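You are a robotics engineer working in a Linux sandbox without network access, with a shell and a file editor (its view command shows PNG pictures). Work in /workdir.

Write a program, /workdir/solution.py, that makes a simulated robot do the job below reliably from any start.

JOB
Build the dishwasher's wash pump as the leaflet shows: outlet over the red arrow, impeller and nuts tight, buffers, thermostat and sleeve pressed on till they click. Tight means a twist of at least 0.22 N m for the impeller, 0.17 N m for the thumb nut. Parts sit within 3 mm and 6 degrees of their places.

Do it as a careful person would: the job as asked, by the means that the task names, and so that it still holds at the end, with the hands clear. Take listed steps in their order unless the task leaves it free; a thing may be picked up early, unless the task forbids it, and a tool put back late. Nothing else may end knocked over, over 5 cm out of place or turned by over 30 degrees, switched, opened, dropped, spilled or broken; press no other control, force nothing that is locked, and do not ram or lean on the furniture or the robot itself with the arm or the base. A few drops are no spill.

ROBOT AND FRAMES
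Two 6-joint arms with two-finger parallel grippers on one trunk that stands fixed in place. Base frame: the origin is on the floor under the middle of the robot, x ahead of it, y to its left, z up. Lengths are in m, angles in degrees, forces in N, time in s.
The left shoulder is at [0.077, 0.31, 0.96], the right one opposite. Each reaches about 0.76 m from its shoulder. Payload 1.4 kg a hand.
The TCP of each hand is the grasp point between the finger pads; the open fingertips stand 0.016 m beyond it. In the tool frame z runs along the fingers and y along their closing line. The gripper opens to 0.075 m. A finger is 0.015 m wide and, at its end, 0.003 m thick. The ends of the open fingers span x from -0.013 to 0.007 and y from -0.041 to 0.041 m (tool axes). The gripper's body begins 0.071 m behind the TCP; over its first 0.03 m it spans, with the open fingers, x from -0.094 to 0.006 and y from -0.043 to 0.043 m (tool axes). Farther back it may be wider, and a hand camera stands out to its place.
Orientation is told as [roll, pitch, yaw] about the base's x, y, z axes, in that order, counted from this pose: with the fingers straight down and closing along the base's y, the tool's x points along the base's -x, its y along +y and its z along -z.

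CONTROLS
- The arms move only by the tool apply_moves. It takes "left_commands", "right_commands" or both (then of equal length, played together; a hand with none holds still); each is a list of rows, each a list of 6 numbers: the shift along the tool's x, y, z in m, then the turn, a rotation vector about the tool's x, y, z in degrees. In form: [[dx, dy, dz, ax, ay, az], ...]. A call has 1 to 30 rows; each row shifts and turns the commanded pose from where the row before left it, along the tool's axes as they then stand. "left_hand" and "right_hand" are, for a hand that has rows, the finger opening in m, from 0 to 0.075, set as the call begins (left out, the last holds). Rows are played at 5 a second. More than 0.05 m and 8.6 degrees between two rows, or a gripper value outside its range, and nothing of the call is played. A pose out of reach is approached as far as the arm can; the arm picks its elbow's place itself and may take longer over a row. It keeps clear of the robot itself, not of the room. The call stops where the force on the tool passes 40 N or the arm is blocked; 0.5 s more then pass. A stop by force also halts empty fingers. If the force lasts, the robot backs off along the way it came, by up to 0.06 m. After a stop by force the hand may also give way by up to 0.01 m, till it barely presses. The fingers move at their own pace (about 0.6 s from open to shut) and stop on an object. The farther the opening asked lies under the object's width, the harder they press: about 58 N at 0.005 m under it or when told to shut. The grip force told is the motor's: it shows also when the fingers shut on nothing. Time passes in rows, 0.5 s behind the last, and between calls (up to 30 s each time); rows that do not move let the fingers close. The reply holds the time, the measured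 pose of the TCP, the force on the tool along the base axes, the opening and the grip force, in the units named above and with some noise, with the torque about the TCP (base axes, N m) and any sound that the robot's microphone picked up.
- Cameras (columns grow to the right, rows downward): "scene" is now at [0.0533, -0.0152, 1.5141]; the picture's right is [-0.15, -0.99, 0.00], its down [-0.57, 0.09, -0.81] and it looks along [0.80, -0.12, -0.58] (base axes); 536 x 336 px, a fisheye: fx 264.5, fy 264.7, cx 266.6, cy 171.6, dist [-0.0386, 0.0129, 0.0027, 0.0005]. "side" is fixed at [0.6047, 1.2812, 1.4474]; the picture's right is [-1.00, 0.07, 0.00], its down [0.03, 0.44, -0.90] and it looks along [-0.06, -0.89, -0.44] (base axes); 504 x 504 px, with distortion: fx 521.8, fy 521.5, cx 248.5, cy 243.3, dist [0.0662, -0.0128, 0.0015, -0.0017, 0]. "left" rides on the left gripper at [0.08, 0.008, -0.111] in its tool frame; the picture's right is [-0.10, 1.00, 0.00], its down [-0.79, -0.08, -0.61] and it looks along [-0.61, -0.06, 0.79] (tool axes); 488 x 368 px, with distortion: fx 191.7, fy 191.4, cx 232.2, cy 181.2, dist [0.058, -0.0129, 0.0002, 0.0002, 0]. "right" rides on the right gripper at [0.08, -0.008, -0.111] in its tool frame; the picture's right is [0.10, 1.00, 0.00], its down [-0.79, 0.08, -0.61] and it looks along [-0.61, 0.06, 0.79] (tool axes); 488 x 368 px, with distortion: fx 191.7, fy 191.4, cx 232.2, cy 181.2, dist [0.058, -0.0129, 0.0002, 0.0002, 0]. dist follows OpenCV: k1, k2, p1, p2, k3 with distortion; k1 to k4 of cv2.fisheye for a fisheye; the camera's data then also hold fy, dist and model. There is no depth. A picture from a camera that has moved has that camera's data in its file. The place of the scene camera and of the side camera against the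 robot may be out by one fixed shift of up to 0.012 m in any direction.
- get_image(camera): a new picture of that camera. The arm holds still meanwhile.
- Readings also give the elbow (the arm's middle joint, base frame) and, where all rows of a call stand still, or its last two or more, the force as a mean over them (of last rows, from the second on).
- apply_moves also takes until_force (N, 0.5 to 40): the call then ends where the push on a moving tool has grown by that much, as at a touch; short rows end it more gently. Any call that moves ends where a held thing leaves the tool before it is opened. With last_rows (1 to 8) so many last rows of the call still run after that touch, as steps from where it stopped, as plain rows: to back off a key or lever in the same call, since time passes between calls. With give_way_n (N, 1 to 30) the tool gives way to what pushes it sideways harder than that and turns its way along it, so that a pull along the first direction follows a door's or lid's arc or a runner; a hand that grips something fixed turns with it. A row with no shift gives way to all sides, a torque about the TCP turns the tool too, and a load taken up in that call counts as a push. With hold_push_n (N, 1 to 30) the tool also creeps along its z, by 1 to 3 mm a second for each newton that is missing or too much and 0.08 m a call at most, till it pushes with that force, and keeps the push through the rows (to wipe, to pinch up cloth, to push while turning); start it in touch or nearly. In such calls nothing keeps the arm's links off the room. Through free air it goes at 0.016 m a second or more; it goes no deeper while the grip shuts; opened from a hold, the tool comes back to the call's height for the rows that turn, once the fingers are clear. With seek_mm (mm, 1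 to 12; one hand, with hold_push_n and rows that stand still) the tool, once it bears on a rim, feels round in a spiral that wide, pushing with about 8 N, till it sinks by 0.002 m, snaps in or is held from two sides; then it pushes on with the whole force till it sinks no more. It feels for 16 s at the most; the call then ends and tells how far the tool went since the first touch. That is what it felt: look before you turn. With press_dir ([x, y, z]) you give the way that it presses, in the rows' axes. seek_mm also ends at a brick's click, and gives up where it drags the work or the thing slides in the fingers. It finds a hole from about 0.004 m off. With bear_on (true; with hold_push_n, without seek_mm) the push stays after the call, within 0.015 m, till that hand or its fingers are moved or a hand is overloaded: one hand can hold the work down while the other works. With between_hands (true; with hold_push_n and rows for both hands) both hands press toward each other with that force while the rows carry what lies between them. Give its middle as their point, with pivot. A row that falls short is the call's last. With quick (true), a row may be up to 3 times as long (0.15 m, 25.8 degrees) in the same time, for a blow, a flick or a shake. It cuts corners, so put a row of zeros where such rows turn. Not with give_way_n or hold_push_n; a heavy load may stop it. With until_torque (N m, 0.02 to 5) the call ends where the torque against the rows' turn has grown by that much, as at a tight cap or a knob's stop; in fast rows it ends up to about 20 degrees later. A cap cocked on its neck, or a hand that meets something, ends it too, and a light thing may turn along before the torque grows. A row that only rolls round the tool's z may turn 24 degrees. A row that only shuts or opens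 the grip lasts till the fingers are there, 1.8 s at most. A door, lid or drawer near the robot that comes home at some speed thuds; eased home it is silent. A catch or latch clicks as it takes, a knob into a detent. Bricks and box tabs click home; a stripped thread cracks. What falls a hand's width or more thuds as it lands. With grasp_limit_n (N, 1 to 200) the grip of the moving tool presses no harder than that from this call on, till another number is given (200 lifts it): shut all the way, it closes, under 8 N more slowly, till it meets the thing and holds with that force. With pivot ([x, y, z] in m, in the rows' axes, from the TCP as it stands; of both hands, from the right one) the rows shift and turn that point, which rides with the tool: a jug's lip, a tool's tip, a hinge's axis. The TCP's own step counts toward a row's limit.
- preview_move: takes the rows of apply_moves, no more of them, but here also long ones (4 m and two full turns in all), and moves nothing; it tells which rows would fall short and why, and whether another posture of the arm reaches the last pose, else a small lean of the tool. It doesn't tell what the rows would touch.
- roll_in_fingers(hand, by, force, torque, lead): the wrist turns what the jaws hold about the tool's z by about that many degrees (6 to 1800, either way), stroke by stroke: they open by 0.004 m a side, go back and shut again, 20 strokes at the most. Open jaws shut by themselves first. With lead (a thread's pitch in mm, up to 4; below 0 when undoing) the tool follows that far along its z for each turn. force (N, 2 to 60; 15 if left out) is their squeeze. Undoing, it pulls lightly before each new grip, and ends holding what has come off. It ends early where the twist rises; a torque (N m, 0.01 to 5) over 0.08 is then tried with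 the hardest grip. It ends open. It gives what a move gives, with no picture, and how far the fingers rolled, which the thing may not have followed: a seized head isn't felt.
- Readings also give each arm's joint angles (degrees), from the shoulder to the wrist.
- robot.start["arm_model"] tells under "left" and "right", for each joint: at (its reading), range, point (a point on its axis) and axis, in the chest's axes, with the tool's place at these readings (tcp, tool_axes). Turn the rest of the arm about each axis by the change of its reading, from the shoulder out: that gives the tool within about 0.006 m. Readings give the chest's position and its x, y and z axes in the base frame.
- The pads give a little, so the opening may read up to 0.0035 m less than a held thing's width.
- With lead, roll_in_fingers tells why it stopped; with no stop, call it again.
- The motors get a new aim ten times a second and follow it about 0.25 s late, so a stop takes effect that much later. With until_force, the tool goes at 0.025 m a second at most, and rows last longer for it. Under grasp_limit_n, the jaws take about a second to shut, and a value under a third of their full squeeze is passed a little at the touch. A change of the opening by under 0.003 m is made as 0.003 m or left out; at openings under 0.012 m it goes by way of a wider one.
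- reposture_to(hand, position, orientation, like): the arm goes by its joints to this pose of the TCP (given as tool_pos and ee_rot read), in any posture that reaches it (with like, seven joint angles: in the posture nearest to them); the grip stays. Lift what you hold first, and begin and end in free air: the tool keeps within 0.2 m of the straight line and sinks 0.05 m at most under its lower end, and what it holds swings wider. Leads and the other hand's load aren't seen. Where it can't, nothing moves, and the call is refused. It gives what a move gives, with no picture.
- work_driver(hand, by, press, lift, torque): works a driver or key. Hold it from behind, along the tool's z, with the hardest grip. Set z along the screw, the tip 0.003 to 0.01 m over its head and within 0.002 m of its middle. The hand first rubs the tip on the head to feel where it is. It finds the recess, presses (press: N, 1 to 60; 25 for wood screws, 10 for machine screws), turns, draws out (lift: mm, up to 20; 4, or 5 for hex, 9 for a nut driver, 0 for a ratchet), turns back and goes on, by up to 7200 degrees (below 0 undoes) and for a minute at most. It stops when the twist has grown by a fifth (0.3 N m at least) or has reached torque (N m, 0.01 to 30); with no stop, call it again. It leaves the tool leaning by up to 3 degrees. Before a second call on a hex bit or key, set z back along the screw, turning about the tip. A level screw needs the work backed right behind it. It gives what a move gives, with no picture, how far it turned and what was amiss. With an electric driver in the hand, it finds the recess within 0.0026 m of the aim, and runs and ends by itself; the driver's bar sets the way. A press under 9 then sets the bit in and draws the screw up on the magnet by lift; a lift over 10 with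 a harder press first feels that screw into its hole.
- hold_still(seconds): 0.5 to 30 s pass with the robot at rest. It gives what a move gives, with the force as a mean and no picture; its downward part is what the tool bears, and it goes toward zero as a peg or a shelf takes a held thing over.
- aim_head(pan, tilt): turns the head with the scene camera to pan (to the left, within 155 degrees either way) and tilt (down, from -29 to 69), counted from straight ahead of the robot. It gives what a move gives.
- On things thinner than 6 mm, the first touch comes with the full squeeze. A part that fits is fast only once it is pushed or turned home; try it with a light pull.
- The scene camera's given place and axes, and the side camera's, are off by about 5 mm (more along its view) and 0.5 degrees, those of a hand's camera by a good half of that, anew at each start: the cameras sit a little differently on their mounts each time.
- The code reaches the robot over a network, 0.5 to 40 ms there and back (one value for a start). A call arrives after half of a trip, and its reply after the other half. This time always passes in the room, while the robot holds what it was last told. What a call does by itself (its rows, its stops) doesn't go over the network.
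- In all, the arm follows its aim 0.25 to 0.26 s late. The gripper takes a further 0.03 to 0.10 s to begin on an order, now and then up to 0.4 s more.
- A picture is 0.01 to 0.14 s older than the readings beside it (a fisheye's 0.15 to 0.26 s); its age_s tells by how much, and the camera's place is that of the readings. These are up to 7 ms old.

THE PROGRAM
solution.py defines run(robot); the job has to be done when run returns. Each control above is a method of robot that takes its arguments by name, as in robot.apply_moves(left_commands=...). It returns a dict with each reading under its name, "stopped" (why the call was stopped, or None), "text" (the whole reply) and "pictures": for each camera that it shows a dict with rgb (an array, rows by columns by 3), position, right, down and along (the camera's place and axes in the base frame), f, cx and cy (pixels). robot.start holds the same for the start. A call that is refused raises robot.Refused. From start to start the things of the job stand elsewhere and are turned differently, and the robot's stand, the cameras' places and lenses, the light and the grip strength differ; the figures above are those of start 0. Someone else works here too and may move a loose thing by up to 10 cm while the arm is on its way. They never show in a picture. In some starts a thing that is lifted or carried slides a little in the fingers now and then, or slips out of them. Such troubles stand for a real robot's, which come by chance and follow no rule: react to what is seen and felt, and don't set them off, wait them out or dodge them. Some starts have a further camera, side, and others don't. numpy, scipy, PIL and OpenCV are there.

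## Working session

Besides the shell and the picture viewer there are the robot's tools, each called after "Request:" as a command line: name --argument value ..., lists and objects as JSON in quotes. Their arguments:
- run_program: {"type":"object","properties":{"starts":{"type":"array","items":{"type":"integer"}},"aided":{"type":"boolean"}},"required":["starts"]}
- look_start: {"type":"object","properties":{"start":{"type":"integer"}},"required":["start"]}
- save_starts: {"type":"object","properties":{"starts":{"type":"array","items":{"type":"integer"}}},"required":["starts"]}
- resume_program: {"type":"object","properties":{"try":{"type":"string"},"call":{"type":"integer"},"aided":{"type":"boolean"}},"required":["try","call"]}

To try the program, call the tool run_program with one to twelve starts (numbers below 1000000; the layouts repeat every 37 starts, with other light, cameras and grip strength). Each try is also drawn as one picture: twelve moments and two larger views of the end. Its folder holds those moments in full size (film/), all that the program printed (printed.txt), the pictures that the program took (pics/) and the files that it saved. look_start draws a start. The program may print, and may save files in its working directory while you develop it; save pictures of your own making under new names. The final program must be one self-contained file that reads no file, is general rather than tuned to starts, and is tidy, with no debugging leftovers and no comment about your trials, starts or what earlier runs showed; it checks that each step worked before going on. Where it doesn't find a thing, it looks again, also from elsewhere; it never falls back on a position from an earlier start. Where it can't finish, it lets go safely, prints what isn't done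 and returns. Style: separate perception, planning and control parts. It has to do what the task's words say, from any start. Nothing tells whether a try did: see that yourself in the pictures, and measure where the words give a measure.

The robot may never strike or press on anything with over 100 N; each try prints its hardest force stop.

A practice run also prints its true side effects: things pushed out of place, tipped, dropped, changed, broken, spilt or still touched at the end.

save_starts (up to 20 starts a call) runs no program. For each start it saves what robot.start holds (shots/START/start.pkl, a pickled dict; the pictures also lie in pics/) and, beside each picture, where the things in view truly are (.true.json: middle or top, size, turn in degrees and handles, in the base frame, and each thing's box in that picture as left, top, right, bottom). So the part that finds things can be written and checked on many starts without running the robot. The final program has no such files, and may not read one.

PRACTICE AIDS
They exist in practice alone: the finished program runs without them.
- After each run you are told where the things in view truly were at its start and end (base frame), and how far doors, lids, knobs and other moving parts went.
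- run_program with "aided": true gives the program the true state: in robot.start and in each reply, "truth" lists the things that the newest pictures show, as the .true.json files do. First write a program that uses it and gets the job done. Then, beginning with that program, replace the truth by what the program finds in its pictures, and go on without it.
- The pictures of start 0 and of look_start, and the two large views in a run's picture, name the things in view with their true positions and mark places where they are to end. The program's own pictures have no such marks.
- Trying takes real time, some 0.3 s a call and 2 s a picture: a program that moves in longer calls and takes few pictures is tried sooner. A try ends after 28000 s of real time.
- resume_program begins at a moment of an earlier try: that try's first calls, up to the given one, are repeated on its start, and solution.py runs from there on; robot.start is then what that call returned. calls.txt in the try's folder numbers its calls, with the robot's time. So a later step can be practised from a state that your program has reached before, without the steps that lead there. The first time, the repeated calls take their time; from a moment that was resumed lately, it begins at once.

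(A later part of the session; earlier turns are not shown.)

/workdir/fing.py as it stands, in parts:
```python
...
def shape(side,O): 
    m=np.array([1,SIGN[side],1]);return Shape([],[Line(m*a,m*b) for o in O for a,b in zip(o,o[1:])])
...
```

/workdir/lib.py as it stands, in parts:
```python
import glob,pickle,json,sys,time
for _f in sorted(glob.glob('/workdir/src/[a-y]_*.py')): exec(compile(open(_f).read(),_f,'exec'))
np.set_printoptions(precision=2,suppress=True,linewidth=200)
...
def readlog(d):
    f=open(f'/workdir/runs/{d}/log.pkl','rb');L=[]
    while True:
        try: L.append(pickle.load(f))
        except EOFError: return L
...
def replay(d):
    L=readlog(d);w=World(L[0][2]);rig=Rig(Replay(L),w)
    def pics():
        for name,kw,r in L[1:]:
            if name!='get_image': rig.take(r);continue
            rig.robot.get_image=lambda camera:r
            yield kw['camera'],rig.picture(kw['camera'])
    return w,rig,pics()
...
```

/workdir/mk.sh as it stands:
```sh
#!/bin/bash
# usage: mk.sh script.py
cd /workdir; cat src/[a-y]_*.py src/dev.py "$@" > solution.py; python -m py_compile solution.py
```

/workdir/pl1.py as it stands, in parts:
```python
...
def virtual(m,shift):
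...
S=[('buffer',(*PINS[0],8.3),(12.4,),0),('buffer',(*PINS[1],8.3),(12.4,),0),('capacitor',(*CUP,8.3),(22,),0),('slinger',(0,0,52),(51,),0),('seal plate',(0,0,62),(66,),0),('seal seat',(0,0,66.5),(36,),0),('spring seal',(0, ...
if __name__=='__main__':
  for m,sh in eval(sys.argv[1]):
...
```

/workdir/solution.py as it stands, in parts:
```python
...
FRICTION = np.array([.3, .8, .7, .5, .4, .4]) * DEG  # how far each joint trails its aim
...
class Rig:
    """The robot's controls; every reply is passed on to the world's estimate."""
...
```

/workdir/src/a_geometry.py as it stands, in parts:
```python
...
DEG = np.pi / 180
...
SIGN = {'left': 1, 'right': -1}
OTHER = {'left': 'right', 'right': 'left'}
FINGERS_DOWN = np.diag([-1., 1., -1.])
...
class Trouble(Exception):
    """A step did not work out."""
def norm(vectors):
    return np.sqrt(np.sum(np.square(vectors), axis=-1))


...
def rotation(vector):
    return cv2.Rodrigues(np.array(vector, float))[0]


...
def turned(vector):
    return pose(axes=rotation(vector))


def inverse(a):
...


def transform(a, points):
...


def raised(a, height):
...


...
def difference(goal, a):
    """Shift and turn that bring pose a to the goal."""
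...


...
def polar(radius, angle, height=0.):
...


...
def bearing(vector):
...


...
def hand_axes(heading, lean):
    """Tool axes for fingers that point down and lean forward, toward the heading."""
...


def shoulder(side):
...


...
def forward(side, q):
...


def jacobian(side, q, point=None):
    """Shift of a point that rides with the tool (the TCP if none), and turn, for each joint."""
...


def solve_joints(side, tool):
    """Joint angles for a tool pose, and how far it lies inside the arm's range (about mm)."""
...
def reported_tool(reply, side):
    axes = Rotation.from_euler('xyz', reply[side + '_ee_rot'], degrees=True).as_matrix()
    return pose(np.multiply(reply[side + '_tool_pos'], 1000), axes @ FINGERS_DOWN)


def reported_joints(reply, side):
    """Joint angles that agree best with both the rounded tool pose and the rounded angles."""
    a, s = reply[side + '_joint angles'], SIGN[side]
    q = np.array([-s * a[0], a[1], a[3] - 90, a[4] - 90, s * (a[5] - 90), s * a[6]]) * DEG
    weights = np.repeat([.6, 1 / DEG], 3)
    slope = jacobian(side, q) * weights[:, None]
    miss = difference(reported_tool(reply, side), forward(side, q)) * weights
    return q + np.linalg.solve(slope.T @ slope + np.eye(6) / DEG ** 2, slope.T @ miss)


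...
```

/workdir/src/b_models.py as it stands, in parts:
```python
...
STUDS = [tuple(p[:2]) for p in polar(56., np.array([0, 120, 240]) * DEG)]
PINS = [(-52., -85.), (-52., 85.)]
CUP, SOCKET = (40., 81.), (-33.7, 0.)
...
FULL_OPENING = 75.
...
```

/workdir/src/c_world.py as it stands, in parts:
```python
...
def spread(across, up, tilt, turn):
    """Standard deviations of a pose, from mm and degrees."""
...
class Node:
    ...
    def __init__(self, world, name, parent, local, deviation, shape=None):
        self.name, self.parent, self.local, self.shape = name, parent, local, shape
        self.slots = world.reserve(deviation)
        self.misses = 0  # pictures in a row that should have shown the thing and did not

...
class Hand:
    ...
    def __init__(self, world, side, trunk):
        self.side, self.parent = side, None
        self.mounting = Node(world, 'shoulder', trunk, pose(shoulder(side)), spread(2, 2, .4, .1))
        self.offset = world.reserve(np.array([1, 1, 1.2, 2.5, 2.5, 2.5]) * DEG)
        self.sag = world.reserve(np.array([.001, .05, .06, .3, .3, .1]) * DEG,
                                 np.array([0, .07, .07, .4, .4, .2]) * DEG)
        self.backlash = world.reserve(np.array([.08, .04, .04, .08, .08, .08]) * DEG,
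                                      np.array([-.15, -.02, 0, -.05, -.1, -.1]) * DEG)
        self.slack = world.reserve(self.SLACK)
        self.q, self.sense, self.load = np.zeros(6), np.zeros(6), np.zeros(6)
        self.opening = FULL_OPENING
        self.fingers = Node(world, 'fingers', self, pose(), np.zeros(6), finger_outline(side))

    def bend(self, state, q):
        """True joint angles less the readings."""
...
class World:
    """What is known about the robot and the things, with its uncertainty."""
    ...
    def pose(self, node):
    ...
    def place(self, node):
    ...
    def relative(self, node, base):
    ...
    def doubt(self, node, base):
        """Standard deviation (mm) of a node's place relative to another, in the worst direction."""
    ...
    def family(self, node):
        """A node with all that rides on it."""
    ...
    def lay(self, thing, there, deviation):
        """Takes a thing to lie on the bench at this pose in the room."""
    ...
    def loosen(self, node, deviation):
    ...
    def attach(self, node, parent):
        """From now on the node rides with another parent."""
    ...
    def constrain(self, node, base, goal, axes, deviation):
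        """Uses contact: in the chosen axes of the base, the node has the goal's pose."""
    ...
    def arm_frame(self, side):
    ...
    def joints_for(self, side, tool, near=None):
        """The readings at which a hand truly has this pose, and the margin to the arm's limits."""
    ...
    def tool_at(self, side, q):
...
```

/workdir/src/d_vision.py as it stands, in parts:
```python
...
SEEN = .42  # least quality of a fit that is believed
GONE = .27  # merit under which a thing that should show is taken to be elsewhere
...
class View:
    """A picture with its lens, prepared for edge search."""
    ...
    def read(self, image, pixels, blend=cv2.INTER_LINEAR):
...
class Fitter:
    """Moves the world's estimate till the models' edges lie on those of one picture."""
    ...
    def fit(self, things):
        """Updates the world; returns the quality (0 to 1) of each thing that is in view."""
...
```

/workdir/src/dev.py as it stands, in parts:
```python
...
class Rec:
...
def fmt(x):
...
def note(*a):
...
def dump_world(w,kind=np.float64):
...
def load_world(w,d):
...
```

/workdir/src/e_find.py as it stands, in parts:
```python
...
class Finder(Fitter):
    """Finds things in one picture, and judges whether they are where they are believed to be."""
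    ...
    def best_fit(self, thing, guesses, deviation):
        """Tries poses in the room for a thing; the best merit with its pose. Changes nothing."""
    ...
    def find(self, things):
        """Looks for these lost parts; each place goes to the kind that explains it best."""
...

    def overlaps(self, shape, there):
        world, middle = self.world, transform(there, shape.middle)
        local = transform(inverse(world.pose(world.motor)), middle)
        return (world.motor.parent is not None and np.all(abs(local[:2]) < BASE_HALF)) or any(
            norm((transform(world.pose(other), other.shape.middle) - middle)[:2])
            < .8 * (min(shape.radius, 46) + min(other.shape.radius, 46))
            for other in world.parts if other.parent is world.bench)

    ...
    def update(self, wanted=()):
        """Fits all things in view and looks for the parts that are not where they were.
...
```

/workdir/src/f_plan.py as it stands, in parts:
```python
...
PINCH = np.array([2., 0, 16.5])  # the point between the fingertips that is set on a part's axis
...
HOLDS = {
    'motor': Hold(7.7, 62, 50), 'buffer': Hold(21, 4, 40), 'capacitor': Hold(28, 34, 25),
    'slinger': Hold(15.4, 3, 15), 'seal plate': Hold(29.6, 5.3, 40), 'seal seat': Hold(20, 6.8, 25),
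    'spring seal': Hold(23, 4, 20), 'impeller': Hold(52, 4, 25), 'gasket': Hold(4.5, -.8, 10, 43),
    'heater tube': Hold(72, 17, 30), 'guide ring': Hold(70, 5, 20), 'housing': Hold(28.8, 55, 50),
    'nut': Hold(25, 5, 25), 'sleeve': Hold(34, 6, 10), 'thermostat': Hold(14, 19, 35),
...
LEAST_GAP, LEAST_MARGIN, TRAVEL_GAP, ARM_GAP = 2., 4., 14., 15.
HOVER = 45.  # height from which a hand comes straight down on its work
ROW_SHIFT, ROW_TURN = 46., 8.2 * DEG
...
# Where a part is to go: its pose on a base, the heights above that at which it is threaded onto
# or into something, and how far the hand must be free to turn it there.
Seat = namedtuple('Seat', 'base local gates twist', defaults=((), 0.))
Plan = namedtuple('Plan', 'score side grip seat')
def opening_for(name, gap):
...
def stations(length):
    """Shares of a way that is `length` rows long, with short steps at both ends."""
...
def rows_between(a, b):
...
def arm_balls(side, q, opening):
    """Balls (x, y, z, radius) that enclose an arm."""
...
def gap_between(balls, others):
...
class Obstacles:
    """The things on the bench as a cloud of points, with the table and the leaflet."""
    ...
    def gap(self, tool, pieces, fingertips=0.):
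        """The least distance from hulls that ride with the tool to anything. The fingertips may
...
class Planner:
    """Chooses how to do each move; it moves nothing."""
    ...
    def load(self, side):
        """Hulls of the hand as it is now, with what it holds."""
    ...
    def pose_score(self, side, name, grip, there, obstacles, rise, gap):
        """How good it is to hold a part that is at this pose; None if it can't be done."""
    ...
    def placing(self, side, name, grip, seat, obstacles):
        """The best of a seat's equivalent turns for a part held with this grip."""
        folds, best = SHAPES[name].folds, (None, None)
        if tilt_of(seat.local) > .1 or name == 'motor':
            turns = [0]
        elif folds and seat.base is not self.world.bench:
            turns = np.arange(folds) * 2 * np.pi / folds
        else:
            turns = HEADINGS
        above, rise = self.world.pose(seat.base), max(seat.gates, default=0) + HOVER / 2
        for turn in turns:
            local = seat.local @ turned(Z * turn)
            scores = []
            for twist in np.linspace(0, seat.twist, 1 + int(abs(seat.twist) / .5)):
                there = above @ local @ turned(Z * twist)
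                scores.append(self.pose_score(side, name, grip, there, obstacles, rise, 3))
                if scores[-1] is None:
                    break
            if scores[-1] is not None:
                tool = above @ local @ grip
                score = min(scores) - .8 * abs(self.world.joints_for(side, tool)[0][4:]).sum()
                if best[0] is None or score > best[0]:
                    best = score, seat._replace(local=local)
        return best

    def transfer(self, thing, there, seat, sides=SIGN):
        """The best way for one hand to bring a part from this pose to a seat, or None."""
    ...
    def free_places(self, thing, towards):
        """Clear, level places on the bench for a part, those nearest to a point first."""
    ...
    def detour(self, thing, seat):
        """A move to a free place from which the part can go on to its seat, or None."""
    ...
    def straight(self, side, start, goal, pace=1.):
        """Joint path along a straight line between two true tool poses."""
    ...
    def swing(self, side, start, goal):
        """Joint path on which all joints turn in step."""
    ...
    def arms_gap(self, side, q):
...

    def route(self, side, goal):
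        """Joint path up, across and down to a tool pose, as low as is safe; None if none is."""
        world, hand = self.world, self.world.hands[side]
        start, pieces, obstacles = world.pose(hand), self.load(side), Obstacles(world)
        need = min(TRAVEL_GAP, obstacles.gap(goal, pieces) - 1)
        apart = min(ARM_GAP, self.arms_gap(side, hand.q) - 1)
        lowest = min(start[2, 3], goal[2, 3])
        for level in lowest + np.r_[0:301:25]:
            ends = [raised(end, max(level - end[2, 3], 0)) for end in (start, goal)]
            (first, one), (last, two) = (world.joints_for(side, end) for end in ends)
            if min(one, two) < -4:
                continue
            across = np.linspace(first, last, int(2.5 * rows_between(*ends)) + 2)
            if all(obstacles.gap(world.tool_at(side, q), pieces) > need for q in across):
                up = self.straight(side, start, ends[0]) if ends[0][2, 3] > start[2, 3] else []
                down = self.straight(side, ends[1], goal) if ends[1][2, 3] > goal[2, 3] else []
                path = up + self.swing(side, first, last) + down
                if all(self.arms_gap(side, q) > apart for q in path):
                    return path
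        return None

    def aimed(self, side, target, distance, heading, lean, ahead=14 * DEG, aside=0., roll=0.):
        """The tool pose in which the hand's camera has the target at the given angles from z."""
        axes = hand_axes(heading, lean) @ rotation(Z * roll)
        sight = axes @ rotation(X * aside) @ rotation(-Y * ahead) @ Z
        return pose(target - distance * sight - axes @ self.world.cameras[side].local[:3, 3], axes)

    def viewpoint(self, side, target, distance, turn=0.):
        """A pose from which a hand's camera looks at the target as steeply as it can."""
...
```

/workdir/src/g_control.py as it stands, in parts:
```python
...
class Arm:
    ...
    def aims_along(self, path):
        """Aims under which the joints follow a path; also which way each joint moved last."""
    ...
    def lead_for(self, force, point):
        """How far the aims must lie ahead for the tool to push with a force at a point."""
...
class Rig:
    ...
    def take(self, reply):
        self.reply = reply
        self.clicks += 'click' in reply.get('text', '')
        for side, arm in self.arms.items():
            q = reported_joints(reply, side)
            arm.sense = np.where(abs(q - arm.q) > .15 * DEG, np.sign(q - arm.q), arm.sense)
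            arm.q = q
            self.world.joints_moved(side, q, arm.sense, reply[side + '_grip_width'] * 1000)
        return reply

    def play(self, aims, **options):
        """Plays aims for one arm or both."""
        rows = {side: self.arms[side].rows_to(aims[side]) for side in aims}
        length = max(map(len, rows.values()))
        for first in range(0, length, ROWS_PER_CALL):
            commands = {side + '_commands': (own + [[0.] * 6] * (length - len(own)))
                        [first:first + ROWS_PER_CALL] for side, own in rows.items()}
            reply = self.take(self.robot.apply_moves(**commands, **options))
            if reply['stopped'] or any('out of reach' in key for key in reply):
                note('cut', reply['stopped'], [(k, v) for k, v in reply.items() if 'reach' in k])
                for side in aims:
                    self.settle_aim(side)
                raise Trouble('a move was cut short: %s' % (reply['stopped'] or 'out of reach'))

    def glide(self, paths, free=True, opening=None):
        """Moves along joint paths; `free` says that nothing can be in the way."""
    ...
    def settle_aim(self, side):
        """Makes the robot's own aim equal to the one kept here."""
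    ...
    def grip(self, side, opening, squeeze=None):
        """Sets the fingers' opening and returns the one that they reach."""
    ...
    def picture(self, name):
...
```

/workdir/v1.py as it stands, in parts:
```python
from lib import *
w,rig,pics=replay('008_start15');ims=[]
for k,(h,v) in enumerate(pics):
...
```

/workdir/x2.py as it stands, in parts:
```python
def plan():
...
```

```bash
cd /workdir; export OMP_NUM_THREADS=1 OPENBLAS_NUM_THREADS=1
cat > src/h_moves.py <<'E'
# =============================================================================================
# Skills: moving the hands and looking
# =============================================================================================

JOINT_SETS = [list(joints) for count in range(1, 7) for joints in itertools.combinations(range(6), count)]
# Places over a tray (x, y in the bench's frame, for the left side), distances and turns to look from.
SURVEY = [(-85, 320, 330, 0), (55, 290, 260, -10), (-110, 420, 240, 15), (-130, 260, 230, -10),
          (40, 440, 260, 10), (-150, 80, 260, 0), (-30, 300, 210, 30), (60, 120, 280, 0)]


class Mover:
    """Moves of the hands, and the looks that keep the estimate up to date."""

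    def __init__(self, robot):
        self.world = World(robot.start)
        self.rig, self.planner = Rig(robot, self.world), Planner(self.world)

    def tool(self, side):
        return self.world.pose(self.world.hands[side])

    def held(self, side):
        return next((t for t in self.world.things if t.parent is self.world.hands[side]), None)

    def look(self, side, *wanted, seek=False):
        """Takes a picture with a hand's camera; with `seek`, also looks for the lost parts."""
        finder = Finder(self.world, self.rig.picture(side))
        merits = finder.update([thing for thing in wanted if thing.parent is not None])
        if seek:
            finder.find([part for part in self.world.parts if part.parent is None])
        return merits

    def slide(self, side, tool, pace=1., free=True, opening=None):
        path = self.planner.straight(side, self.tool(side), tool, pace)
        self.rig.glide({side: path}, free, opening)

    def lift(self, side, height, pace=1.):
        """Straight up, as far toward this height as the arm reaches."""
        for share in (1, .75, .5, .25):
            goal = raised(self.tool(side), height * share)
            if self.world.joints_for(side, goal)[1] > -4:
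                return self.slide(side, goal, pace)

    def go(self, side, tool, opening=None):
        """Travels to a pose; the other arm makes way if it has to."""
        path = self.planner.route(side, tool)
        if path is None:
            self.park(OTHER[side])
            path = self.planner.route(side, tool)
        if path is None:
            raise Trouble('there is no free way for the %s arm' % side)
        self.rig.glide({side: path}, opening=opening)

    def go_both(self, tools, opening=None):
        """Both arms travel, at the same time if their ways keep apart."""
        paths = {side: self.planner.route(side, tool) for side, tool in tools.items()}
        if None not in paths.values() and self.planner.keep_apart(paths):
            return self.rig.glide(paths, opening=opening)
        for side in sorted(tools, key=lambda side: paths[side] is None):
            self.go(side, tools[side], opening)

    @staticmethod
    def parking(side):
        return pose((250, 520 * SIGN[side], 990), hand_axes(35 * DEG * SIGN[side], 15 * DEG))

    def park(self, side):
        path = self.planner.route(side, self.parking(side))
        if path is None:
            raise Trouble('the %s arm cannot make way' % side)
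        self.rig.glide({side: path})

    def creep(self, side, point, twist, radius=0., free=True):
        """A small move of a point that rides with the hand, by the joints that make it most
        exactly. The turn about the vertical counts as it shows at the given radius."""
        world, arm = self.world, self.rig.arms[side]
        base, true = world.arm_frame(side), arm.q + world.hands[side].bend(world.state, arm.q)
        slope = np.kron(np.eye(2), base[:3, :3]) @ jacobian(side, true, transform(inverse(base), point))
        weights = np.array([1, 1, .4, 14, 14, radius + 3])
        slope, wanted = slope * weights[:, None], twist * weights
        options = []
        for joints in JOINT_SETS:
            step = np.zeros(6)
            step[joints] = np.linalg.solve(slope[:, joints].T @ slope[:, joints] + 20 * np.eye(len(joints)),
                                           slope[:, joints].T @ wanted)
            turning_back = step * (arm.aim - arm.q) < 0
            scatter = np.where(turning_back, (.2, .1, .1, .07, .07, .07), .03) * (step != 0) * DEG
            options.append((norm(slope @ step - wanted) ** 2 + norm(norm(slope.T) * scatter) ** 2, step))
        step, before = min(options, key=lambda option: option[0])[1], arm.q
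        self.rig.glide({side: [arm.q + step * share for share in ((.7, 1) if twist[2] < -2 else (1,))]}, free)
        note('creep', twist[:3], 'dq', step / DEG, 'miss', (arm.q - before - step) / DEG, (slope @ (arm.q - before) - wanted)[:3] / weights[:3])

    def push(self, side, tool, force, point):
        """Aims at a pose and pushes beyond it with a force that acts at a point in the room."""
        arm = self.rig.arms[side]
        q = self.world.joints_for(side, tool)[0]
        lead = arm.lead_for(force, transform(forward(side, arm.q) @ inverse(self.tool(side)), point))
        aim = q + lead + np.clip(lead + q - arm.q, arm.trail[-1], arm.trail[1])
        self.rig.play({side: [(arm.aim + aim) / 2, aim, aim, aim]})

    def find_bench(self):
        """Takes the arms out of the head's view and finds the trays and the motor."""
        world, rig = self.world, self.rig
        for side in SIGN:
            Fitter(world, View(rig.robot.start['pictures'][side], world.cameras[side])).fit(
                [world.hands[side].fingers])
            rig.settle_aim(side)
        rig.glide({side: self.planner.straight(side, self.tool(side), pose((0, 80 * sign, 10)) @ self.parking(side))
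                   for side, sign in SIGN.items()})
        for pan, tilt in ((0, 62), (0, 50), (25, 55), (-25, 55)):
            rig.take(rig.robot.aim_head(pan=pan, tilt=tilt))
            rig.take(rig.robot.hold_still(seconds=.5))
            view = rig.picture('scene')
            if find_bench(world, view) and Finder(world, view).find_motor():
                return
        raise Trouble('the bench with the motor is not in sight')

    def survey(self, enough):
        """Looks over the bench from one place after another till `enough` says so."""
        world = self.world
        for x, y, distance, turn in SURVEY:
            tools = {side: self.planner.viewpoint(
                side, transform(world.pose(world.bench), (x, y * sign, 0)), distance, turn * sign * DEG)
                for side, sign in SIGN.items()}
            tools = {side: tool for side, tool in tools.items() if tool is not None}
            for group in [tools] if y > 200 else [{side: tool} for side, tool in tools.items()]:
                if group and not enough():
                    self.go_both(group, FULL_OPENING)
                    for side in group:
                        self.look(side, seek=True)
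                    note('survey missing', [p.name for p in world.parts if p.parent is None])

    def inspect(self, side, thing, distance=230., turn=0.):
        """Takes a look at a thing from near by; its merit there."""
        middle = transform(self.world.pose(thing), thing.shape.middle)
        tool = self.planner.viewpoint(side, middle, distance, turn)
        if tool is None:
            return 0
        self.go(side, tool)
        return self.look(side, thing).get(thing, 0)


E
cat > src/i_skills.py <<'E'
# =============================================================================================
# Skills: taking, threading, pressing and screwing
# =============================================================================================

LEADING = {'housing': 41.}  # height on a part of the holes that are threaded, if not at its foot
SEARCH = [np.zeros(3)] * 2 + [polar(.45 + .08 * k, 2.4 * k) for k in range(12)]


class Fitter2(Mover):
    """What the hands do with the parts."""

    def pick(self, side, thing, grip):
        """Takes hold of a thing that rests somewhere. False if it turns out to lie elsewhere."""
        world, hold, planned = self.world, HOLDS[thing.name], self.world.pose(thing)

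        def goal():
            return world.pose(thing) @ grip

        def in_place():
            merit = self.look(side, thing).get(thing, 0)
            moved = difference(world.pose(thing), planned) if thing.parent else np.full(6, np.inf)
            return merit > GONE and norm(moved[:3]) < 12 and norm(moved[3:]) < 15 * DEG

        top = transform(planned, thing.shape.cloud)[:, 2].max()
        clear = np.clip(top + 5 - transform(goal(), PINCH)[2], 9, HOVER - 5)
        self.go(side, raised(goal(), HOVER), opening_for(thing.name, 6))
        if not in_place():
            return False
        self.slide(side, raised(goal(), clear))
        if not in_place():
            return False
        leeway = min(1., (FULL_OPENING - hold.width) / 6)
        for _ in range(4):
            twist = difference(raised(goal(), clear) @ pose(PINCH), self.tool(side) @ pose(PINCH))
            if norm(twist[:2]) < leeway:
                break
            self.creep(side, transform(self.tool(side), PINCH), twist * (1, 1, 0, 1, 1, 0))
            if leeway < 1:
                self.look(side, thing)
        drop = self.tool(side)[2, 3] - goal()[2, 3]
        self.slide(side, raised(self.tool(side), -drop), .5, free=False)
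        twist = difference(goal() @ pose(PINCH), self.tool(side) @ pose(PINCH))
        note('at grip', thing.name, twist[:3], twist[3:] / DEG)
        if twist[2] < -3:
            self.lift(side, HOVER)
            raise Trouble('the fingers came down on something')
        if norm(twist[:3] * (.6, .6, 1)) > 1:
            self.creep(side, transform(self.tool(side), PINCH), twist * (1, 1, 1, 0, 0, 0), free=False)
        self.take_hold(side, thing)
        return True

    def take_hold(self, side, thing):
        """Shuts the fingers on a thing, which centres it between them."""
        world, hand, hold = self.world, self.world.hands[side], HOLDS[thing.name]
        width = self.rig.grip(side, 0, hold.squeeze)
        note('gripped', thing.name, width, self.rig.reply[side + '_finger_force'])
        if not max(hold.width - 7, 1) < width < hold.width + 3:
            self.rig.grip(side, opening_for(thing.name, 6))
            self.lift(side, HOVER)
            raise Trouble('the fingers did not close on the %s' % thing.name)
        hand.width = width
        world.attach(thing, hand)
        world.loosen(thing, np.r_[.4, 2, .2, np.array([2, .5, 2]) * DEG])
        axis = thing.local[:3, 2]
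        level = rotation(np.cross(axis, axis * (1, 0, 1)))
        aside = hold.aside * np.sign(thing.local[1, 3])
        goal = pose(thing.local[:3, 3] * (1, 0, 1) + Y * aside, level @ thing.local[:3, :3])
        world.constrain(thing, hand, goal, [1, 3 if abs(axis[2]) > abs(axis[0]) else 5],
                        np.array([.2 + .02 * hold.aside, (.5 + .05 * hold.aside) * DEG]))

    def check_hold(self, side, thing):
        if self.world.hands[side].opening < self.world.hands[side].width - 2:
            thing.parent = None
            raise Trouble('the %s slipped out of the fingers' % thing.name)

    def let_go(self, side, thing, seat, deviation):
        """Opens the fingers and leaves the thing on its seat."""
        world = self.world
        self.rig.grip(side, min(world.hands[side].opening + 9, FULL_OPENING))
        world.attach(thing, seat.base)
        world.loosen(thing, spread(.6, 4, 3, 1))
        world.constrain(thing, seat.base, seat.local, [2, 3, 4], deviation[2:5])

    def offset(self, thing, seat, height=0.):
        """The twist that would bring a held thing to this height over its seat, and where."""
        lead = pose(Z * LEADING.get(thing.name, 0))
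        here = self.world.pose(thing) @ lead
        twist = difference(raised(self.world.pose(seat.base) @ seat.local, height) @ lead, here)
        twist[5] *= bool(thing.shape.folds)
        return twist, here[:3, 3]

    def height(self, thing, seat):
        return -self.offset(thing, seat)[0][2]

    def tool_over(self, thing, seat, height):
        """The pose of the hand that holds a thing at this height over its seat."""
        return raised(self.world.pose(seat.base) @ seat.local, height) @ inverse(thing.local)

    def bring(self, side, thing, seat):
        """Carries a held thing over its seat, with the other hand's camera placed to watch.
        Returns the cameras that see it there."""
        heights = [seat.gates[0] + 3, 0, seat.gates[0] + HOVER]
        tools = [self.tool_over(thing, seat, height) for height in heights]
        turn = self.world.pose(seat.base) @ seat.local
        tools += [turn @ turned(Z * share * seat.twist) @ inverse(thing.local) for share in (.5, 1)]
        lookout = self.planner.lookout(OTHER[side], thing, tools)
        goals = {side: self.tool_over(thing, seat, seat.gates[0] + 20)}
        if lookout is None or rows_between(lookout, self.tool(OTHER[side])) > .01:
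            goals[OTHER[side]] = self.parking(OTHER[side]) if lookout is None else lookout
        self.go_both(goals)
        self.check_hold(side, thing)
        cameras = [side] + [OTHER[side]] * (lookout is not None)
        for camera in cameras:
            self.look(camera, thing, self.world.motor)
        return cameras

    def align(self, side, thing, seat, cameras, bias=0 * X, leeway=.3):
        """Brings a held thing exactly over its seat, at the height that it has."""
        radius = 56. * bool(thing.shape.folds)
        for round_ in range(4):
            for camera in cameras[::-1] if round_ == 0 else cameras[:1]:
                self.look(camera, thing)
            moved = 0
            for _ in range(4):
                twist, point = self.offset(thing, seat)
                twist[:3] = twist[:3] * (1, 1, 0) + bias
                miss = np.hypot(norm(twist[:2]), radius * twist[5])
                note('align', miss, twist[:2], twist[3:] / DEG, 'h', self.height(thing, seat), 'doubt', self.world.doubt(thing, seat.base))
                if miss < leeway:
                    break
                self.creep(side, point, twist, radius)
                moved += miss
            if moved < 2.5 * leeway:
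                return

    def lower(self, side, thing, seat, height, free=False):
        """Moves a held thing down toward a height over its seat, in steps so short that the soft
        arm presses only lightly on what stops it. True if it got there."""
        while self.height(thing, seat) > height + 1.5:
            goal = height if free else max(height, self.height(thing, seat) - 16)
            self.slide(side, self.tool_over(thing, seat, goal), .5, free)
            note('lowered', goal, self.offset(thing, seat)[0][:3], self.rig.reply[side + '_ft_force'])
            if goal == height or self.height(thing, seat) > goal + 5:
                break
        return self.height(thing, seat) < height + 2.5

    def thread(self, side, thing, seat, gate, cameras, depth=4.5, first=True):
        """Gets a held thing onto or into what begins at this height over its seat."""
        for bias in SEARCH:
            self.lower(side, thing, seat, gate + 3, first)
            self.align(side, thing, seat, cameras, bias)
            twist, point = self.offset(thing, seat, gate - depth)
            self.creep(side, point, twist * (0, 0, 1, 0, 0, 0), free=False)
            self.check_hold(side, thing)
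            note('threaded?', gate, self.height(thing, seat) - gate, self.offset(thing, seat)[0][:2], self.rig.reply[side + '_ft_force'])
            if self.height(thing, seat) < gate - depth / 2:
                return
            self.slide(side, raised(self.tool(side), 8), .5)
            self.world.loosen(thing, spread(.2, .2, .4, .2))
        raise Trouble('the %s does not go on' % thing.name)

    def press(self, side, thing, seat, most):
        """Pushes a held thing down harder and harder till it clicks. True if it did."""
        clicks = self.rig.clicks
        for force in np.arange(4, most + 1, 4.):
            height = max(self.height(thing, seat) - 3, -3)
            self.push(side, self.tool_over(thing, seat, height), -Z * force, self.world.place(thing))
            note('press', force, self.rig.force(side), self.offset(thing, seat)[0][:3], self.offset(thing, seat)[0][3:] / DEG)
            if self.rig.clicks > clicks:
                break
        self.push(side, self.tool_over(thing, seat, self.height(thing, seat)), -Z, self.world.place(thing))
        note('eased', self.rig.force(side), self.offset(thing, seat)[0][:3])
        return self.rig.clicks > clicks

    def drag(self, side, place):
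        """Slides the held motor over the mat to a place, pulling as hard as that takes."""
        world, start = self.world, self.tool(side)
        way = (place - world.place(world.motor)) * (1, 1, 0)
        along, pull = way / norm(way), 6.
        for _ in range(40):
            done = (self.tool(side) - start)[:3, 3] @ along
            if done > norm(way) - 4 or pull > 32:
                break
            ahead = min(done + 10, norm(way))
            self.push(side, pose(along * ahead) @ start, along * pull, transform(self.tool(side), PINCH))
            gained = (self.tool(side) - start)[:3, 3] @ along - done
            pull += np.clip(.3 * (ahead - done - gained), -3, 3)
            note('drag', done, pull, self.rig.force(side), difference(self.tool(side), start)[:3], difference(self.tool(side), start)[3:] / DEG)
        done = (self.tool(side) - start)[:3, 3] @ along
        self.push(side, pose(along * done) @ start, 0 * X, self.tool(side)[:3, 3])


E
python - <<'E'
p='src/f_plan.py';s=open(p).read()
s=s.replace('''    def route(self, side, goal):''','''    def keep_apart(self, paths):
        """Do the arms stay clear of each other when they follow their paths together?"""
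        if len(paths) < 2:
            return True
        balls = [[arm_balls(side, q, FULL_OPENING) for q in path] for side, path in paths.items()]
        return all(gap_between(*(own[min(k, len(own) - 1)] for own in balls)) > ARM_GAP
                   for k in range(max(map(len, balls))))

    def route(self, side, goal):''')
open(p,'w').write(s)
p='src/e_find.py';s=open(p).read()
s=s.replace('''    def overlaps(self, shape, there):''','''    def find_motor(self):
        """Looks for the motor all over the mat."""
        world = self.world
        guesses = [world.pose(world.bench) @ pose((x, y, 0))
                   for x in range(-120, 61, 30) for y in range(-60, 61, 30)]
        self.RANGE = np.inf
        merit, there = self.best_fit(world.motor, guesses, spread(12, .05, .02, 5))
        note('motor', merit, there[:3, 3] - world.place(world.bench))
        if merit > SEEN:
            world.lay(world.motor, there, spread(5, .05, .02, 2))
            self.fit(world.family(world.motor))
        return merit > SEEN

    def overlaps(self, shape, there):''')
open(p,'w').write(s)
p='src/c_world.py';s=open(p).read()
s=s.replace("        self.opening = FULL_OPENING\n","        self.opening = self.width = FULL_OPENING  # now, and when it last took hold\n")
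open(p,'w').write(s)
p='lib.py';s=open(p).read()
s=s.replace("sorted(glob.glob('/workdir/src/[a-y]_*.py'))","sorted(glob.glob('/workdir/src/[a-y]_*.py'))+['/workdir/src/dev.py']")
open(p,'w').write(s)
E
cat > x5.py <<'E'
STEPS=[('buffer','motor',(*PINS[0],8.3),(12.4,),'click'),('buffer','motor',(*PINS[1],8.3),(12.4,),'click'),('capacitor','motor',(*CUP,8.3),(21.7,),''),
('slinger','motor',(0,0,52),(51,),''),('seal plate','motor',(0,0,62),(66,),''),('seal seat','motor',(0,0,66.5),(36.5,),''),('spring seal','motor',(0,0,78.5),(24.5,),''),
('impeller','motor',(0,0,92),(11,),'screw'),('gasket','seal plate',(0,0,4.5),(45,),'drop'),('heater tube','seal plate',(0,0,4.5),(45,9.5),''),('guide ring','heater tube',(0,0,28),(14.5,),''),
('housing','motor',(0,0,70.5),(44,16.7),'')]+[('nut','motor',(*p,118),(10,),'screw') for p in STUDS]+[('thermostat','housing',(*SOCKET,53.1),(9,),'click'),('sleeve','housing',(0,0,47.5),(26.5,),'click'),('clamp ring','sleeve',(0,0,4),(36,),'')]
def nearer(f):
    w=f.world;B=w.pose(w.bench);want=transform(inverse(B),(390,0,740));want=np.clip(want,(-115,-40,0),(0,40,0));place=transform(B,want)
    note('motor at',w.place(w.motor),'want',place)
    if norm((place-w.place(w.motor))[:2])<25: return
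    seat=Seat(w.bench,pose(want,w.motor.local[:3,:3]));plan=f.planner.transfer(w.motor,w.pose(w.motor),seat)
    if not f.pick(plan.side,w.motor,plan.grip): raise Trouble('motor')
    f.drag(plan.side,place);f.let_go(plan.side,w.motor,seat,spread(0,.05,.02,0));w.loosen(w.motor,spread(2,0,0,3));f.lift(plan.side,60);f.look(plan.side,w.motor)
    note('motor now',w.place(w.motor),bearing(w.pose(w.motor)[:,0])/DEG)
def fetch(f,name,seat):
    w=f.world
    for k in range(6):
        loose=lambda:[p for p in w.parts if p.name==name and p.parent is w.bench]
        f.survey(loose)
        if not loose(): raise Trouble('no '+name)
        th=min(loose(),key=lambda p:norm(w.place(p)-(330,-200,740)));plan=f.planner.transfer(th,w.pose(th),seat) or f.planner.detour(th,seat)
        if not plan: raise Trouble('no plan '+name)
        T=w.pose(plan.seat.base)@plan.seat.local@plan.grip;note('plan',name,plan.side,plan.score,plan.seat.base.name,'lean',np.arccos(-T[2,2])/DEG,'heading',bearing(T[:3,1])/DEG-90)
        try:
            if not f.pick(plan.side,th,plan.grip): continue
        except Trouble as e: note('TROUBLE',e);continue
        f.lift(plan.side,30);f.look(plan.side,th);note('in hand',difference(th.local,inverse(plan.grip))[:3],difference(th.local,inverse(plan.grip))[3:]/DEG)
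        try: f.check_hold(plan.side,th)
        except Trouble as e: note('TROUBLE',e);continue
        if plan.seat.base is not w.bench: return plan,th
        f.go(plan.side,f.tool_over(th,plan.seat,15));f.look(plan.side,th);f.lower(plan.side,th,plan.seat,-1.5);f.let_go(plan.side,th,plan.seat,spread(0,.2,.3,0));f.lift(plan.side,HOVER);f.look(plan.side,th)
    raise Trouble('fetch')
def screw_test(f,side,th,seat,cams):
    w=f.world;rig=f.rig;arm=rig.arms[side];axis=lambda:w.pose(seat.base)@seat.local;total=0;hand=w.hands[side]
    obs=Obstacles(w,[th]);grip=inverse(th.local)
    def tool(a,h): return raised(axis(),h)@turned(Z*a)@grip
    def ok(a): return f.planner.pose_score(side,th.name,grip,raised(axis(),1)@turned(Z*a),obs,5,4) is not None and f.planner.arms_gap(side,w.joints_for(side,tool(a,0))[0])>10
    lo=hi=0
    while lo>-170*DEG and ok(lo-10*DEG): lo-=10*DEG
    while hi-lo<170*DEG and ok(hi+10*DEG): hi+=10*DEG
    note('range',lo/DEG,hi/DEG);a=0;tight=0
    for stroke in range(16):
        while a>lo+.01:
            a1=max(a-30*DEG,lo);h=f.height(th,seat);path=[w.joints_for(side,tool(x,h-1))[0] for x in np.linspace(a,a1,5)[1:]]
            aims,_=arm.aims_along(path);lead=arm.lead_for(-Z*2.5,transform(forward(side,arm.q),PINCH));aims=[x+lead for x in aims];rig.play({side:aims+aims[-1:]*2});total+=a-a1;a=a1
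            d=difference(tool(a,0),f.tool(side));tq=rig.reply[side+'_torque'][2]
            note('turn',total/DEG,'h',f.height(th,seat),'yawlag',d[5]/DEG,'tq',rig.reply[side+'_torque'],'F',rig.force(side),'lag',(arm.aim-arm.q)/DEG,'w',hand.opening)
            tight=tight+1 if tq>.3 else 0
            if tight>=2: break
        for c in cams: f.look(c,th)
        note('stroke',stroke,'h',f.height(th,seat),f.offset(th,seat)[0][:2])
        if tight>=2 or stroke==15 or total>2200*DEG: break
        h=f.height(th,seat);f.push(side,tool(a,h),0*Z,w.place(th));rig.grip(side,hand.opening+10);w.attach(th,seat.base);w.loosen(th,spread(.3,1,1,0));f.look(side,th);h=f.height(th,seat);note('free h',h,f.offset(th,seat)[0][3:]/DEG)
        rig.glide({side:[w.joints_for(side,tool(a+(hi-a)*x,h))[0] for x in stations((hi-a)/ROW_TURN)]});a=hi
        th.local=th.local@turned(Z*(a-bearing((inverse(seat.local)@th.local)[:,0])));w.known={};f.take_hold(side,th)
def step(f,k):
    w=f.world;name,base,p,gates,kind=STEPS[k];base=[t for t in w.things if t.name==base][0]
    if base is not w.motor and (base.parent is None or base.parent is w.bench): raise Trouble('no base')
    seat=Seat(base,pose(p),gates,-90*DEG*(kind=='screw'));plan,th=fetch(f,name,seat);side,seat=plan.side,plan.seat
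    cams=f.bring(side,th,seat);note('cams',cams)
    if kind=='drop':
        f.lower(side,th,seat,gates[0]+3,True);f.align(side,th,seat,cams,leeway=1);f.lower(side,th,seat,13);f.align(side,th,seat,cams);f.lower(side,th,seat,9.5)
    elif kind=='screw':
        f.lower(side,th,seat,gates[0]+3,True);f.align(side,th,seat,cams,leeway=.25)
        for d in (3,2,2,2,2):
            f.creep(side,w.place(th),np.r_[0,0,-d,0,0,0],free=False);note('down',f.height(th,seat),f.rig.reply[side+'_ft_force'])
        for c in cams: f.look(c,th)
        screw_test(f,side,th,seat,cams)
    else:
        for g in gates:
            if name in('heater tube','housing') and g==gates[0]: f.lower(side,th,seat,g+3,True);f.align(side,th,seat,cams,leeway=.8)
            else: f.thread(side,th,seat,g,cams,first=g==gates[0])
        ok=f.lower(side,th,seat,-3 if kind!='click' else 2);note('down',ok,f.height(th,seat))
        if kind=='click' or f.height(th,seat)>3: note('CLICK',f.press(side,th,seat,32 if kind else 12))
    for c in cams: f.look(c,th)
    note('SEATED',name,-f.offset(th,seat)[0][:3],f.offset(th,seat)[0][3:]/DEG)
    f.let_go(side,th,seat,spread(0,2.5,1.5,0));f.lift(side,25)
    for c in cams: f.look(c,th)
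    f.lift(side,35);f.look(side,th)
    note('RESULT',name,-f.offset(th,seat)[0][:3],f.offset(th,seat)[0][3:]/DEG,'z',w.relative(th,w.motor)[2,3])
def run(robot):
    robot=Rec(robot);f=Fitter2(robot);w=f.world;s=int(os.getcwd().split('start')[-1])
    todo=json.load(open('/workdir/todo.json')).get(str(s),list(range(18)))
    try:
        f.find_bench();f.survey(lambda:all(p.parent for p in w.parts))
        for side in SIGN: f.inspect(side,w.motor,260)
        nearer(f)
        for k in todo:
            note('STEP',k,STEPS[k][0],time.time()-robot.t)
            try: step(f,k)
            except Trouble as e:
                note('TROUBLE',e)
                for side in SIGN:
                    th=f.held(side)
                    if th:
                        f.lift(side,50);sp=next(f.planner.free_places(th,(350,300*SIGN[side],0)));seat=Seat(w.bench,inverse(w.pose(w.bench))@pose(sp));seat=f.planner.placing(side,th.name,inverse(th.local),seat,Obstacles(w))[1]
                        f.go(side,f.tool_over(th,seat,15));f.lower(side,th,seat,-1.5);f.let_go(side,th,seat,spread(0,.2,.3,0));f.lift(side,HOVER)
    except Exception: note(traceback.format_exc())
    note('END',time.time()-robot.t)
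import json
E
echo '{"3":[0,1,2],"15":[3,4,5,6,7],"29":[4,8,9,10,11],"2":[11,15,16,17,12]}' > todo.json
cat > fake.py <<'E'
# smoke test: replays the first pictures, then an ideal robot without pictures
from lib import *
L=readlog('008_start15');w,rig,pics=replay('008_start15')
for h,v in pics:
    if h=='scene':
        t=time.time();print(find_bench(w,v),Finder(w,v).find_motor(),w.place(w.motor)-w.place(w.bench),time.time()-t);continue
    t=time.time();F=Finder(w,v);m=F.update([w.motor]);t1=time.time();F.find([p for p in w.parts if p.parent is None]);print(h,fmt(m),round(t1-t,1),round(time.time()-t1,1))
E
python fake.py | cut -c1-260 | head -16; bash mk.sh x5.py
```

```text
True True [ 0.75 -1.74 -0.  ] 1.04453706741333
left {left tray:0.85 motor:0.59} 0.1 3.0
right {right tray:0.80 motor:0.57} 0.1 2.2
left {seal plate:0.63 gasket:0.67} 0.1 0.0
right {motor:0.51 capacitor:0.66 housing:0.54 sleeve:0.38 thermostat:0.66 clamp ring:0.76} 0.2 0.0
left {slinger:0.79 seal seat:0.81 gasket:0.78 heater tube:0.77 guide ring:0.62} 0.2 0.1
right {buffer:0.53 capacitor:0.62 housing:0.54 nut:0.60 thermostat:0.61 buffer:0.61} 0.2 0.1
left {left tray:0.65 motor:0.58 slinger:0.66 seal plate:0.59 seal seat:0.75 spring seal:0.55 impeller:0.78 gasket:0.79 heater tube:0.69 guide ring:0.59} 0.3 0.1
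right {motor:0.63 buffer:0.47 capacitor:0.76 sleeve:0.48 thermostat:0.61 clamp ring:0.77 nut:0.54} 0.3 0.1
left {motor:0.57 capacitor:0.54 nut:0.57} 0.3 0.1
left {motor:0.62 capacitor:0.46 nut:0.47} 0.2 0.0
left {motor:0.49 buffer:0.59 capacitor:0.50 nut:0.33 nut:0.42} 0.2 0.0
right {motor:0.62 seal seat:0.79 spring seal:0.60 impeller:0.79 gasket:0.75 guide ring:0.58} 0.3 0.0
right {motor:0.62 spring seal:0.66 impeller:0.84 gasket:0.73 guide ring:0.49} 0.2 0.0
right {motor:0.47 slinger:0.45 seal seat:0.83 spring seal:0.50 impeller:0.77 guide ring:0.40} 0.2 0.0
```

```bash
cd /workdir; export OMP_NUM_THREADS=1 OPENBLAS_NUM_THREADS=1; mkdir -p tmp/start999; cat > fake.py <<'E'
# kinematic stand-in: no pictures, no contacts
from lib import *
import lib,pl1
class Fake:
    class Refused(Exception): pass
    def __init__(s):
        s.start=start(0);s.q={h:reported_joints(s.start,h) for h in SIGN};s.cmd={h:forward(h,s.q[h]) for h in SIGN};s.o={h:75 for h in SIGN};s.t=0;s.want=20;s.pics=0
    def reply(s):
        r={'stopped':None,'text':'','clock':s.t}
        for h,g in SIGN.items():
            T=forward(h,s.q[h]);q=s.q[h]/DEG
            r.update({h+'_tool_pos':T[:3,3]/1000,h+'_ee_rot':Rotation.from_matrix(T[:3,:3]@FINGERS_DOWN).as_euler('xyz',degrees=True),h+'_joint angles':[-g*q[0],q[1],0,q[2]+90,q[3]+90,g*q[4]+90,g*q[5]],h+'_grip_width':s.o[h]/1000,h+'_finger_force':0,h+'_ft_force':[0,0,0],h+'_torque':[0,0,.4]})
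        return r
    def apply_moves(s,**k):
        n=0
        for h in SIGN:
            for row in k.get(h+'_commands',[]):
                s.cmd[h]=s.cmd[h]@pose(np.array(row[:3])*1000,rotation(np.array(row[3:])*DEG));a=solve_joints(h,s.cmd[h])[0];s.q[h]=np.clip(s.q[h],a-FRICTION,a+FRICTION);n=len(k[h+'_commands'])
            if h+'_hand' in k: s.o[h]=k[h+'_hand']*1000 or s.want
        s.t+=n*.2+.5;return s.reply()
    def reposture_to(s,hand,**k): s.cmd[hand]=forward(hand,s.q[hand]);return s.reply()
    def hold_still(s,**k): return s.reply()
def setup(G,m,sh):
    R=Fake();M=G['Mover'];th=G['Fitter2'].take_hold if 'Fitter2' in G else G['Builder'].take_hold
    def find_bench(self):
        v=pl1.virtual(m,sh);w=self.world;load_world(w,dump_world(v));w.covariance*=1e-4;w.covariance+=np.eye(len(w.state))*1e-10
        for h in SIGN: R.q[h]=w.hands[h].q;R.cmd[h]=forward(h,R.q[h]);self.rig.arms[h].aim=R.q[h]
        self.rig.take(R.reply())
    def look(self,side,*wanted,seek=False): R.pics+=1;return {t:.7 for t in wanted}
    def take(self,side,thing): R.want=HOLDS[thing.name].width;return th(self,side,thing)
    M.find_bench=find_bench;M.look=look;(G.get('Fitter2') or G['Builder']).take_hold=take
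    return R
if __name__=='__main__':
    exec(open(sys.argv[1]).read(),lib.__dict__);R=setup(lib.__dict__,eval(sys.argv[2]),(0,0));os.chdir('/workdir/tmp/start999');lib.run(R);print(R.t,R.pics)
E
timeout 500 python fake.py x5.py "(520,20)"; grep -E "TROUBLE|plan|cams|range|END|Error|line |motor" tmp/start999/notes.txt | cut -c1-200
```

```text
275.3999999999998 116
   3   14.3 motor at [520.  20. 740.] want [405.   0. 740.]
   7   25.7 at grip motor [ 0.1  -0.06  0.02] [-0.01 -0.02  0.  ]
   8   26.6 gripped motor 7.70 0
  18   39.2 motor now [405.13  -0.08 740.  ] -0.00
  18   39.2 plan buffer right 19.24 motor lean 36.00 heading 60.00
  25   54.3 cams ['right', 'left']
  41   72.9 plan buffer right 20.60 motor lean 8.00 heading -255.00
  48   89.0 TROUBLE there is no free way for the right arm
  53   94.7 plan capacitor right 21.38 motor lean 22.00 heading 45.00
  60  109.4 TROUBLE there is no free way for the right arm
  65  115.5 plan slinger left 19.70 motor lean 15.00 heading -45.00
  71  125.5 cams ['left', 'right']
  80  134.4 plan seal plate left 17.83 motor lean 22.00 heading -0.00
  86  146.8 cams ['left', 'right']
  96  156.8 plan seal seat left 20.04 motor lean 15.00 heading -45.00
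 102  166.6 cams ['left', 'right']
 111  175.1 plan spring seal left 22.24 motor lean 15.00 heading -45.00
 117  184.7 cams ['left', 'right']
 125  192.3 plan impeller left 21.75 motor lean 15.00 heading -15.00
 131  202.5 cams ['left', 'right']
 138  208.0 range -130.00 50.00
 143  214.5 TROUBLE no plan gasket
 143  214.5 plan heater tube left 19.67 seal plate lean 15.00 heading -45.00
 149  226.7 cams ['left', 'right']
 158  235.6 plan guide ring left 20.61 heater tube lean 15.01 heading -45.00
 164  246.8 cams ['left', 'right']
 171  253.3 plan housing right 20.90 motor lean 22.00 heading 15.00
 179  274.1 TROUBLE there is no free way for the right arm
  File "<string>", line 88, in run
  File "<string>", line 58, in step
  File "/workdir/src/i_skills.py", line 110, in bring
  File "/workdir/src/h_moves.py", line 59, in go_both
  File "/workdir/src/h_moves.py", line 50, in go
  File "<string>", line 95, in run
  File "/workdir/src/i_skills.py", line 97, in tool_over
AttributeError: 'NoneType' object has no attribute 'base'
 180  275.4 END 37.66
```

```bash
cd /workdir; export OMP_NUM_THREADS=1 OPENBLAS_NUM_THREADS=1
python - <<'E'
p='src/f_plan.py';s=open(p).read()
a=s.index('    def route(self, side, goal):');b=s.index('    def aimed(self')
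s=s[:a]+'''    def above(self, side, tool, level):
        """The pose at a higher level over a tool pose, drawn in or out as the arm's reach asks."""
        inward = polar(1, bearing(shoulder(side) - tool[:3, 3]))
        lifted = raised(tool, max(level - tool[2, 3], 0))
        for shift in (0, 10, -10, 20, -20, 35, -35, 50, -50) if level > tool[2, 3] + HOVER else (0,):
            if self.world.joints_for(side, pose(inward * shift) @ lifted)[1] > -4 * (not shift):
                return pose(inward * shift) @ lifted
        return None

    def route(self, side, goal):
        """Joint path up, across and down to a tool pose, as low as is safe; None if none is."""
        world, hand = self.world, self.world.hands[side]
        start, pieces, obstacles = world.pose(hand), self.load(side), Obstacles(world)
        apart = min(ARM_GAP, self.arms_gap(side, hand.q) - 1)
        need = min(TRAVEL_GAP, *(max(obstacles.gap(raised(end, up), pieces) for up in (0, 30, 60)) - 1
                                 for end in (start, goal)))
        for level in min(start[2, 3], goal[2, 3]) + np.r_[0:301:25]:
            ends = [self.above(side, end, level) for end in (start, goal)]
            if ends[0] is None or ends[1] is None:
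                continue
            first, last = (world.joints_for(side, end)[0] for end in ends)
            across = np.linspace(first, last, int(2.5 * rows_between(*ends)) + 2)
            if all(obstacles.gap(world.tool_at(side, q), pieces) > need for q in across):
                up = self.straight(side, start, ends[0]) if ends[0][2, 3] > start[2, 3] else []
                down = self.straight(side, ends[1], goal) if ends[1][2, 3] > goal[2, 3] else []
                path = up + self.swing(side, first, last) + down
                if all(self.arms_gap(side, q) > apart for q in path):
                    return path
                note('route arms', level, min(self.arms_gap(side, q) for q in path))
            else:
                note('route gap', level, need, np.array([obstacles.gap(world.tool_at(side, q), pieces) for q in across]).round())
        return None

'''+s[b:]
s=s.replace("""# or into something, and how far the hand must be free to turn it there.
Seat = namedtuple('Seat', 'base local gates twist', defaults=((), 0.))""","""# or into something, how far the hand must be free to turn it there, and the height from which
# it has to slide home by itself because the fingers find no room.
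Seat = namedtuple('Seat', 'base local gates twist drop', defaults=((), 0., 0.))""")
s=s.replace("there = above @ local @ turned(Z * twist)\n","there = raised(above @ local @ turned(Z * twist), seat.drop)\n")
s=s.replace("max(seat.gates, default=0) + HOVER / 2","max(seat.gates, default=0) + 20 - seat.drop")
open(p,'w').write(s)
p='x5.py';s=open(p).read()
s=s.replace("-90*DEG*(kind=='screw'))","-90*DEG*(kind=='screw'),10*(kind=='drop'))")
open(p,'w').write(s)
E
timeout 500 python fake.py x5.py "(520,20)"; grep -E -B3 "TROUBLE" tmp/start999/notes.txt | cut -c1-200;grep -E "plan|range|END|Error|line " tmp/start999/notes.txt | cut -c1-200 | tail -14
```

```text
482.8999999999997 241
 330  480.0 SEATED sleeve [ -2.07  -0.64 -97.64] [ 0.05 -0.47  0.  ]
 333  482.9 RESULT sleeve [ -3.99   0.56 -22.91] [-0.03 -0.06  0.  ] z 61.64
 333  482.9 STEP 17 clamp ring 31.22
 333  482.9 TROUBLE no plan clamp ring
 187  277.3 plan guide ring left 20.61 heater tube lean 15.00 heading -45.01
 200  295.0 plan housing right 20.90 motor lean 22.00 heading 15.00
 215  319.3 plan nut right 20.32 motor lean 22.00 heading 75.00
 228  334.8 range -110.00 40.00
 233  341.3 plan nut right 21.20 motor lean 15.00 heading 90.00
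 246  358.0 range -140.00 40.00
 251  364.5 plan nut right 21.89 motor lean 15.00 heading 60.00
 264  382.2 range -130.00 50.00
 269  388.7 plan thermostat right 20.90 bench lean 10.00 heading 0.00
 278  401.0 plan thermostat right 16.86 housing lean 80.00 heading 15.00
 300  432.4 plan sleeve right 18.84 bench lean 29.00 heading 15.00
 310  452.8 plan sleeve right 16.77 housing lean 18.97 heading 0.11
 333  482.9 TROUBLE no plan clamp ring
 333  482.9 END 52.18/workdir/src/f_plan.py:187: RuntimeWarning: invalid value encountered in arccos
  score -= 7 * abs(np.arccos(-(there @ grip)[2, 2]) - LEANS[0])
```

```bash
cd /workdir; sed -i 's/np.arccos(-(there @ grip)\[2, 2\])/tilt_of(-there @ grip)/' src/f_plan.py; sed -i 's/np.arccos(-T\[2,2\])/tilt_of(-T)/' x5.py; bash mk.sh x5.py; cat todo.json
```

```text
{"3":[0,1,2],"15":[3,4,5,6,7],"29":[4,8,9,10,11],"2":[11,15,16,17,12]}
```

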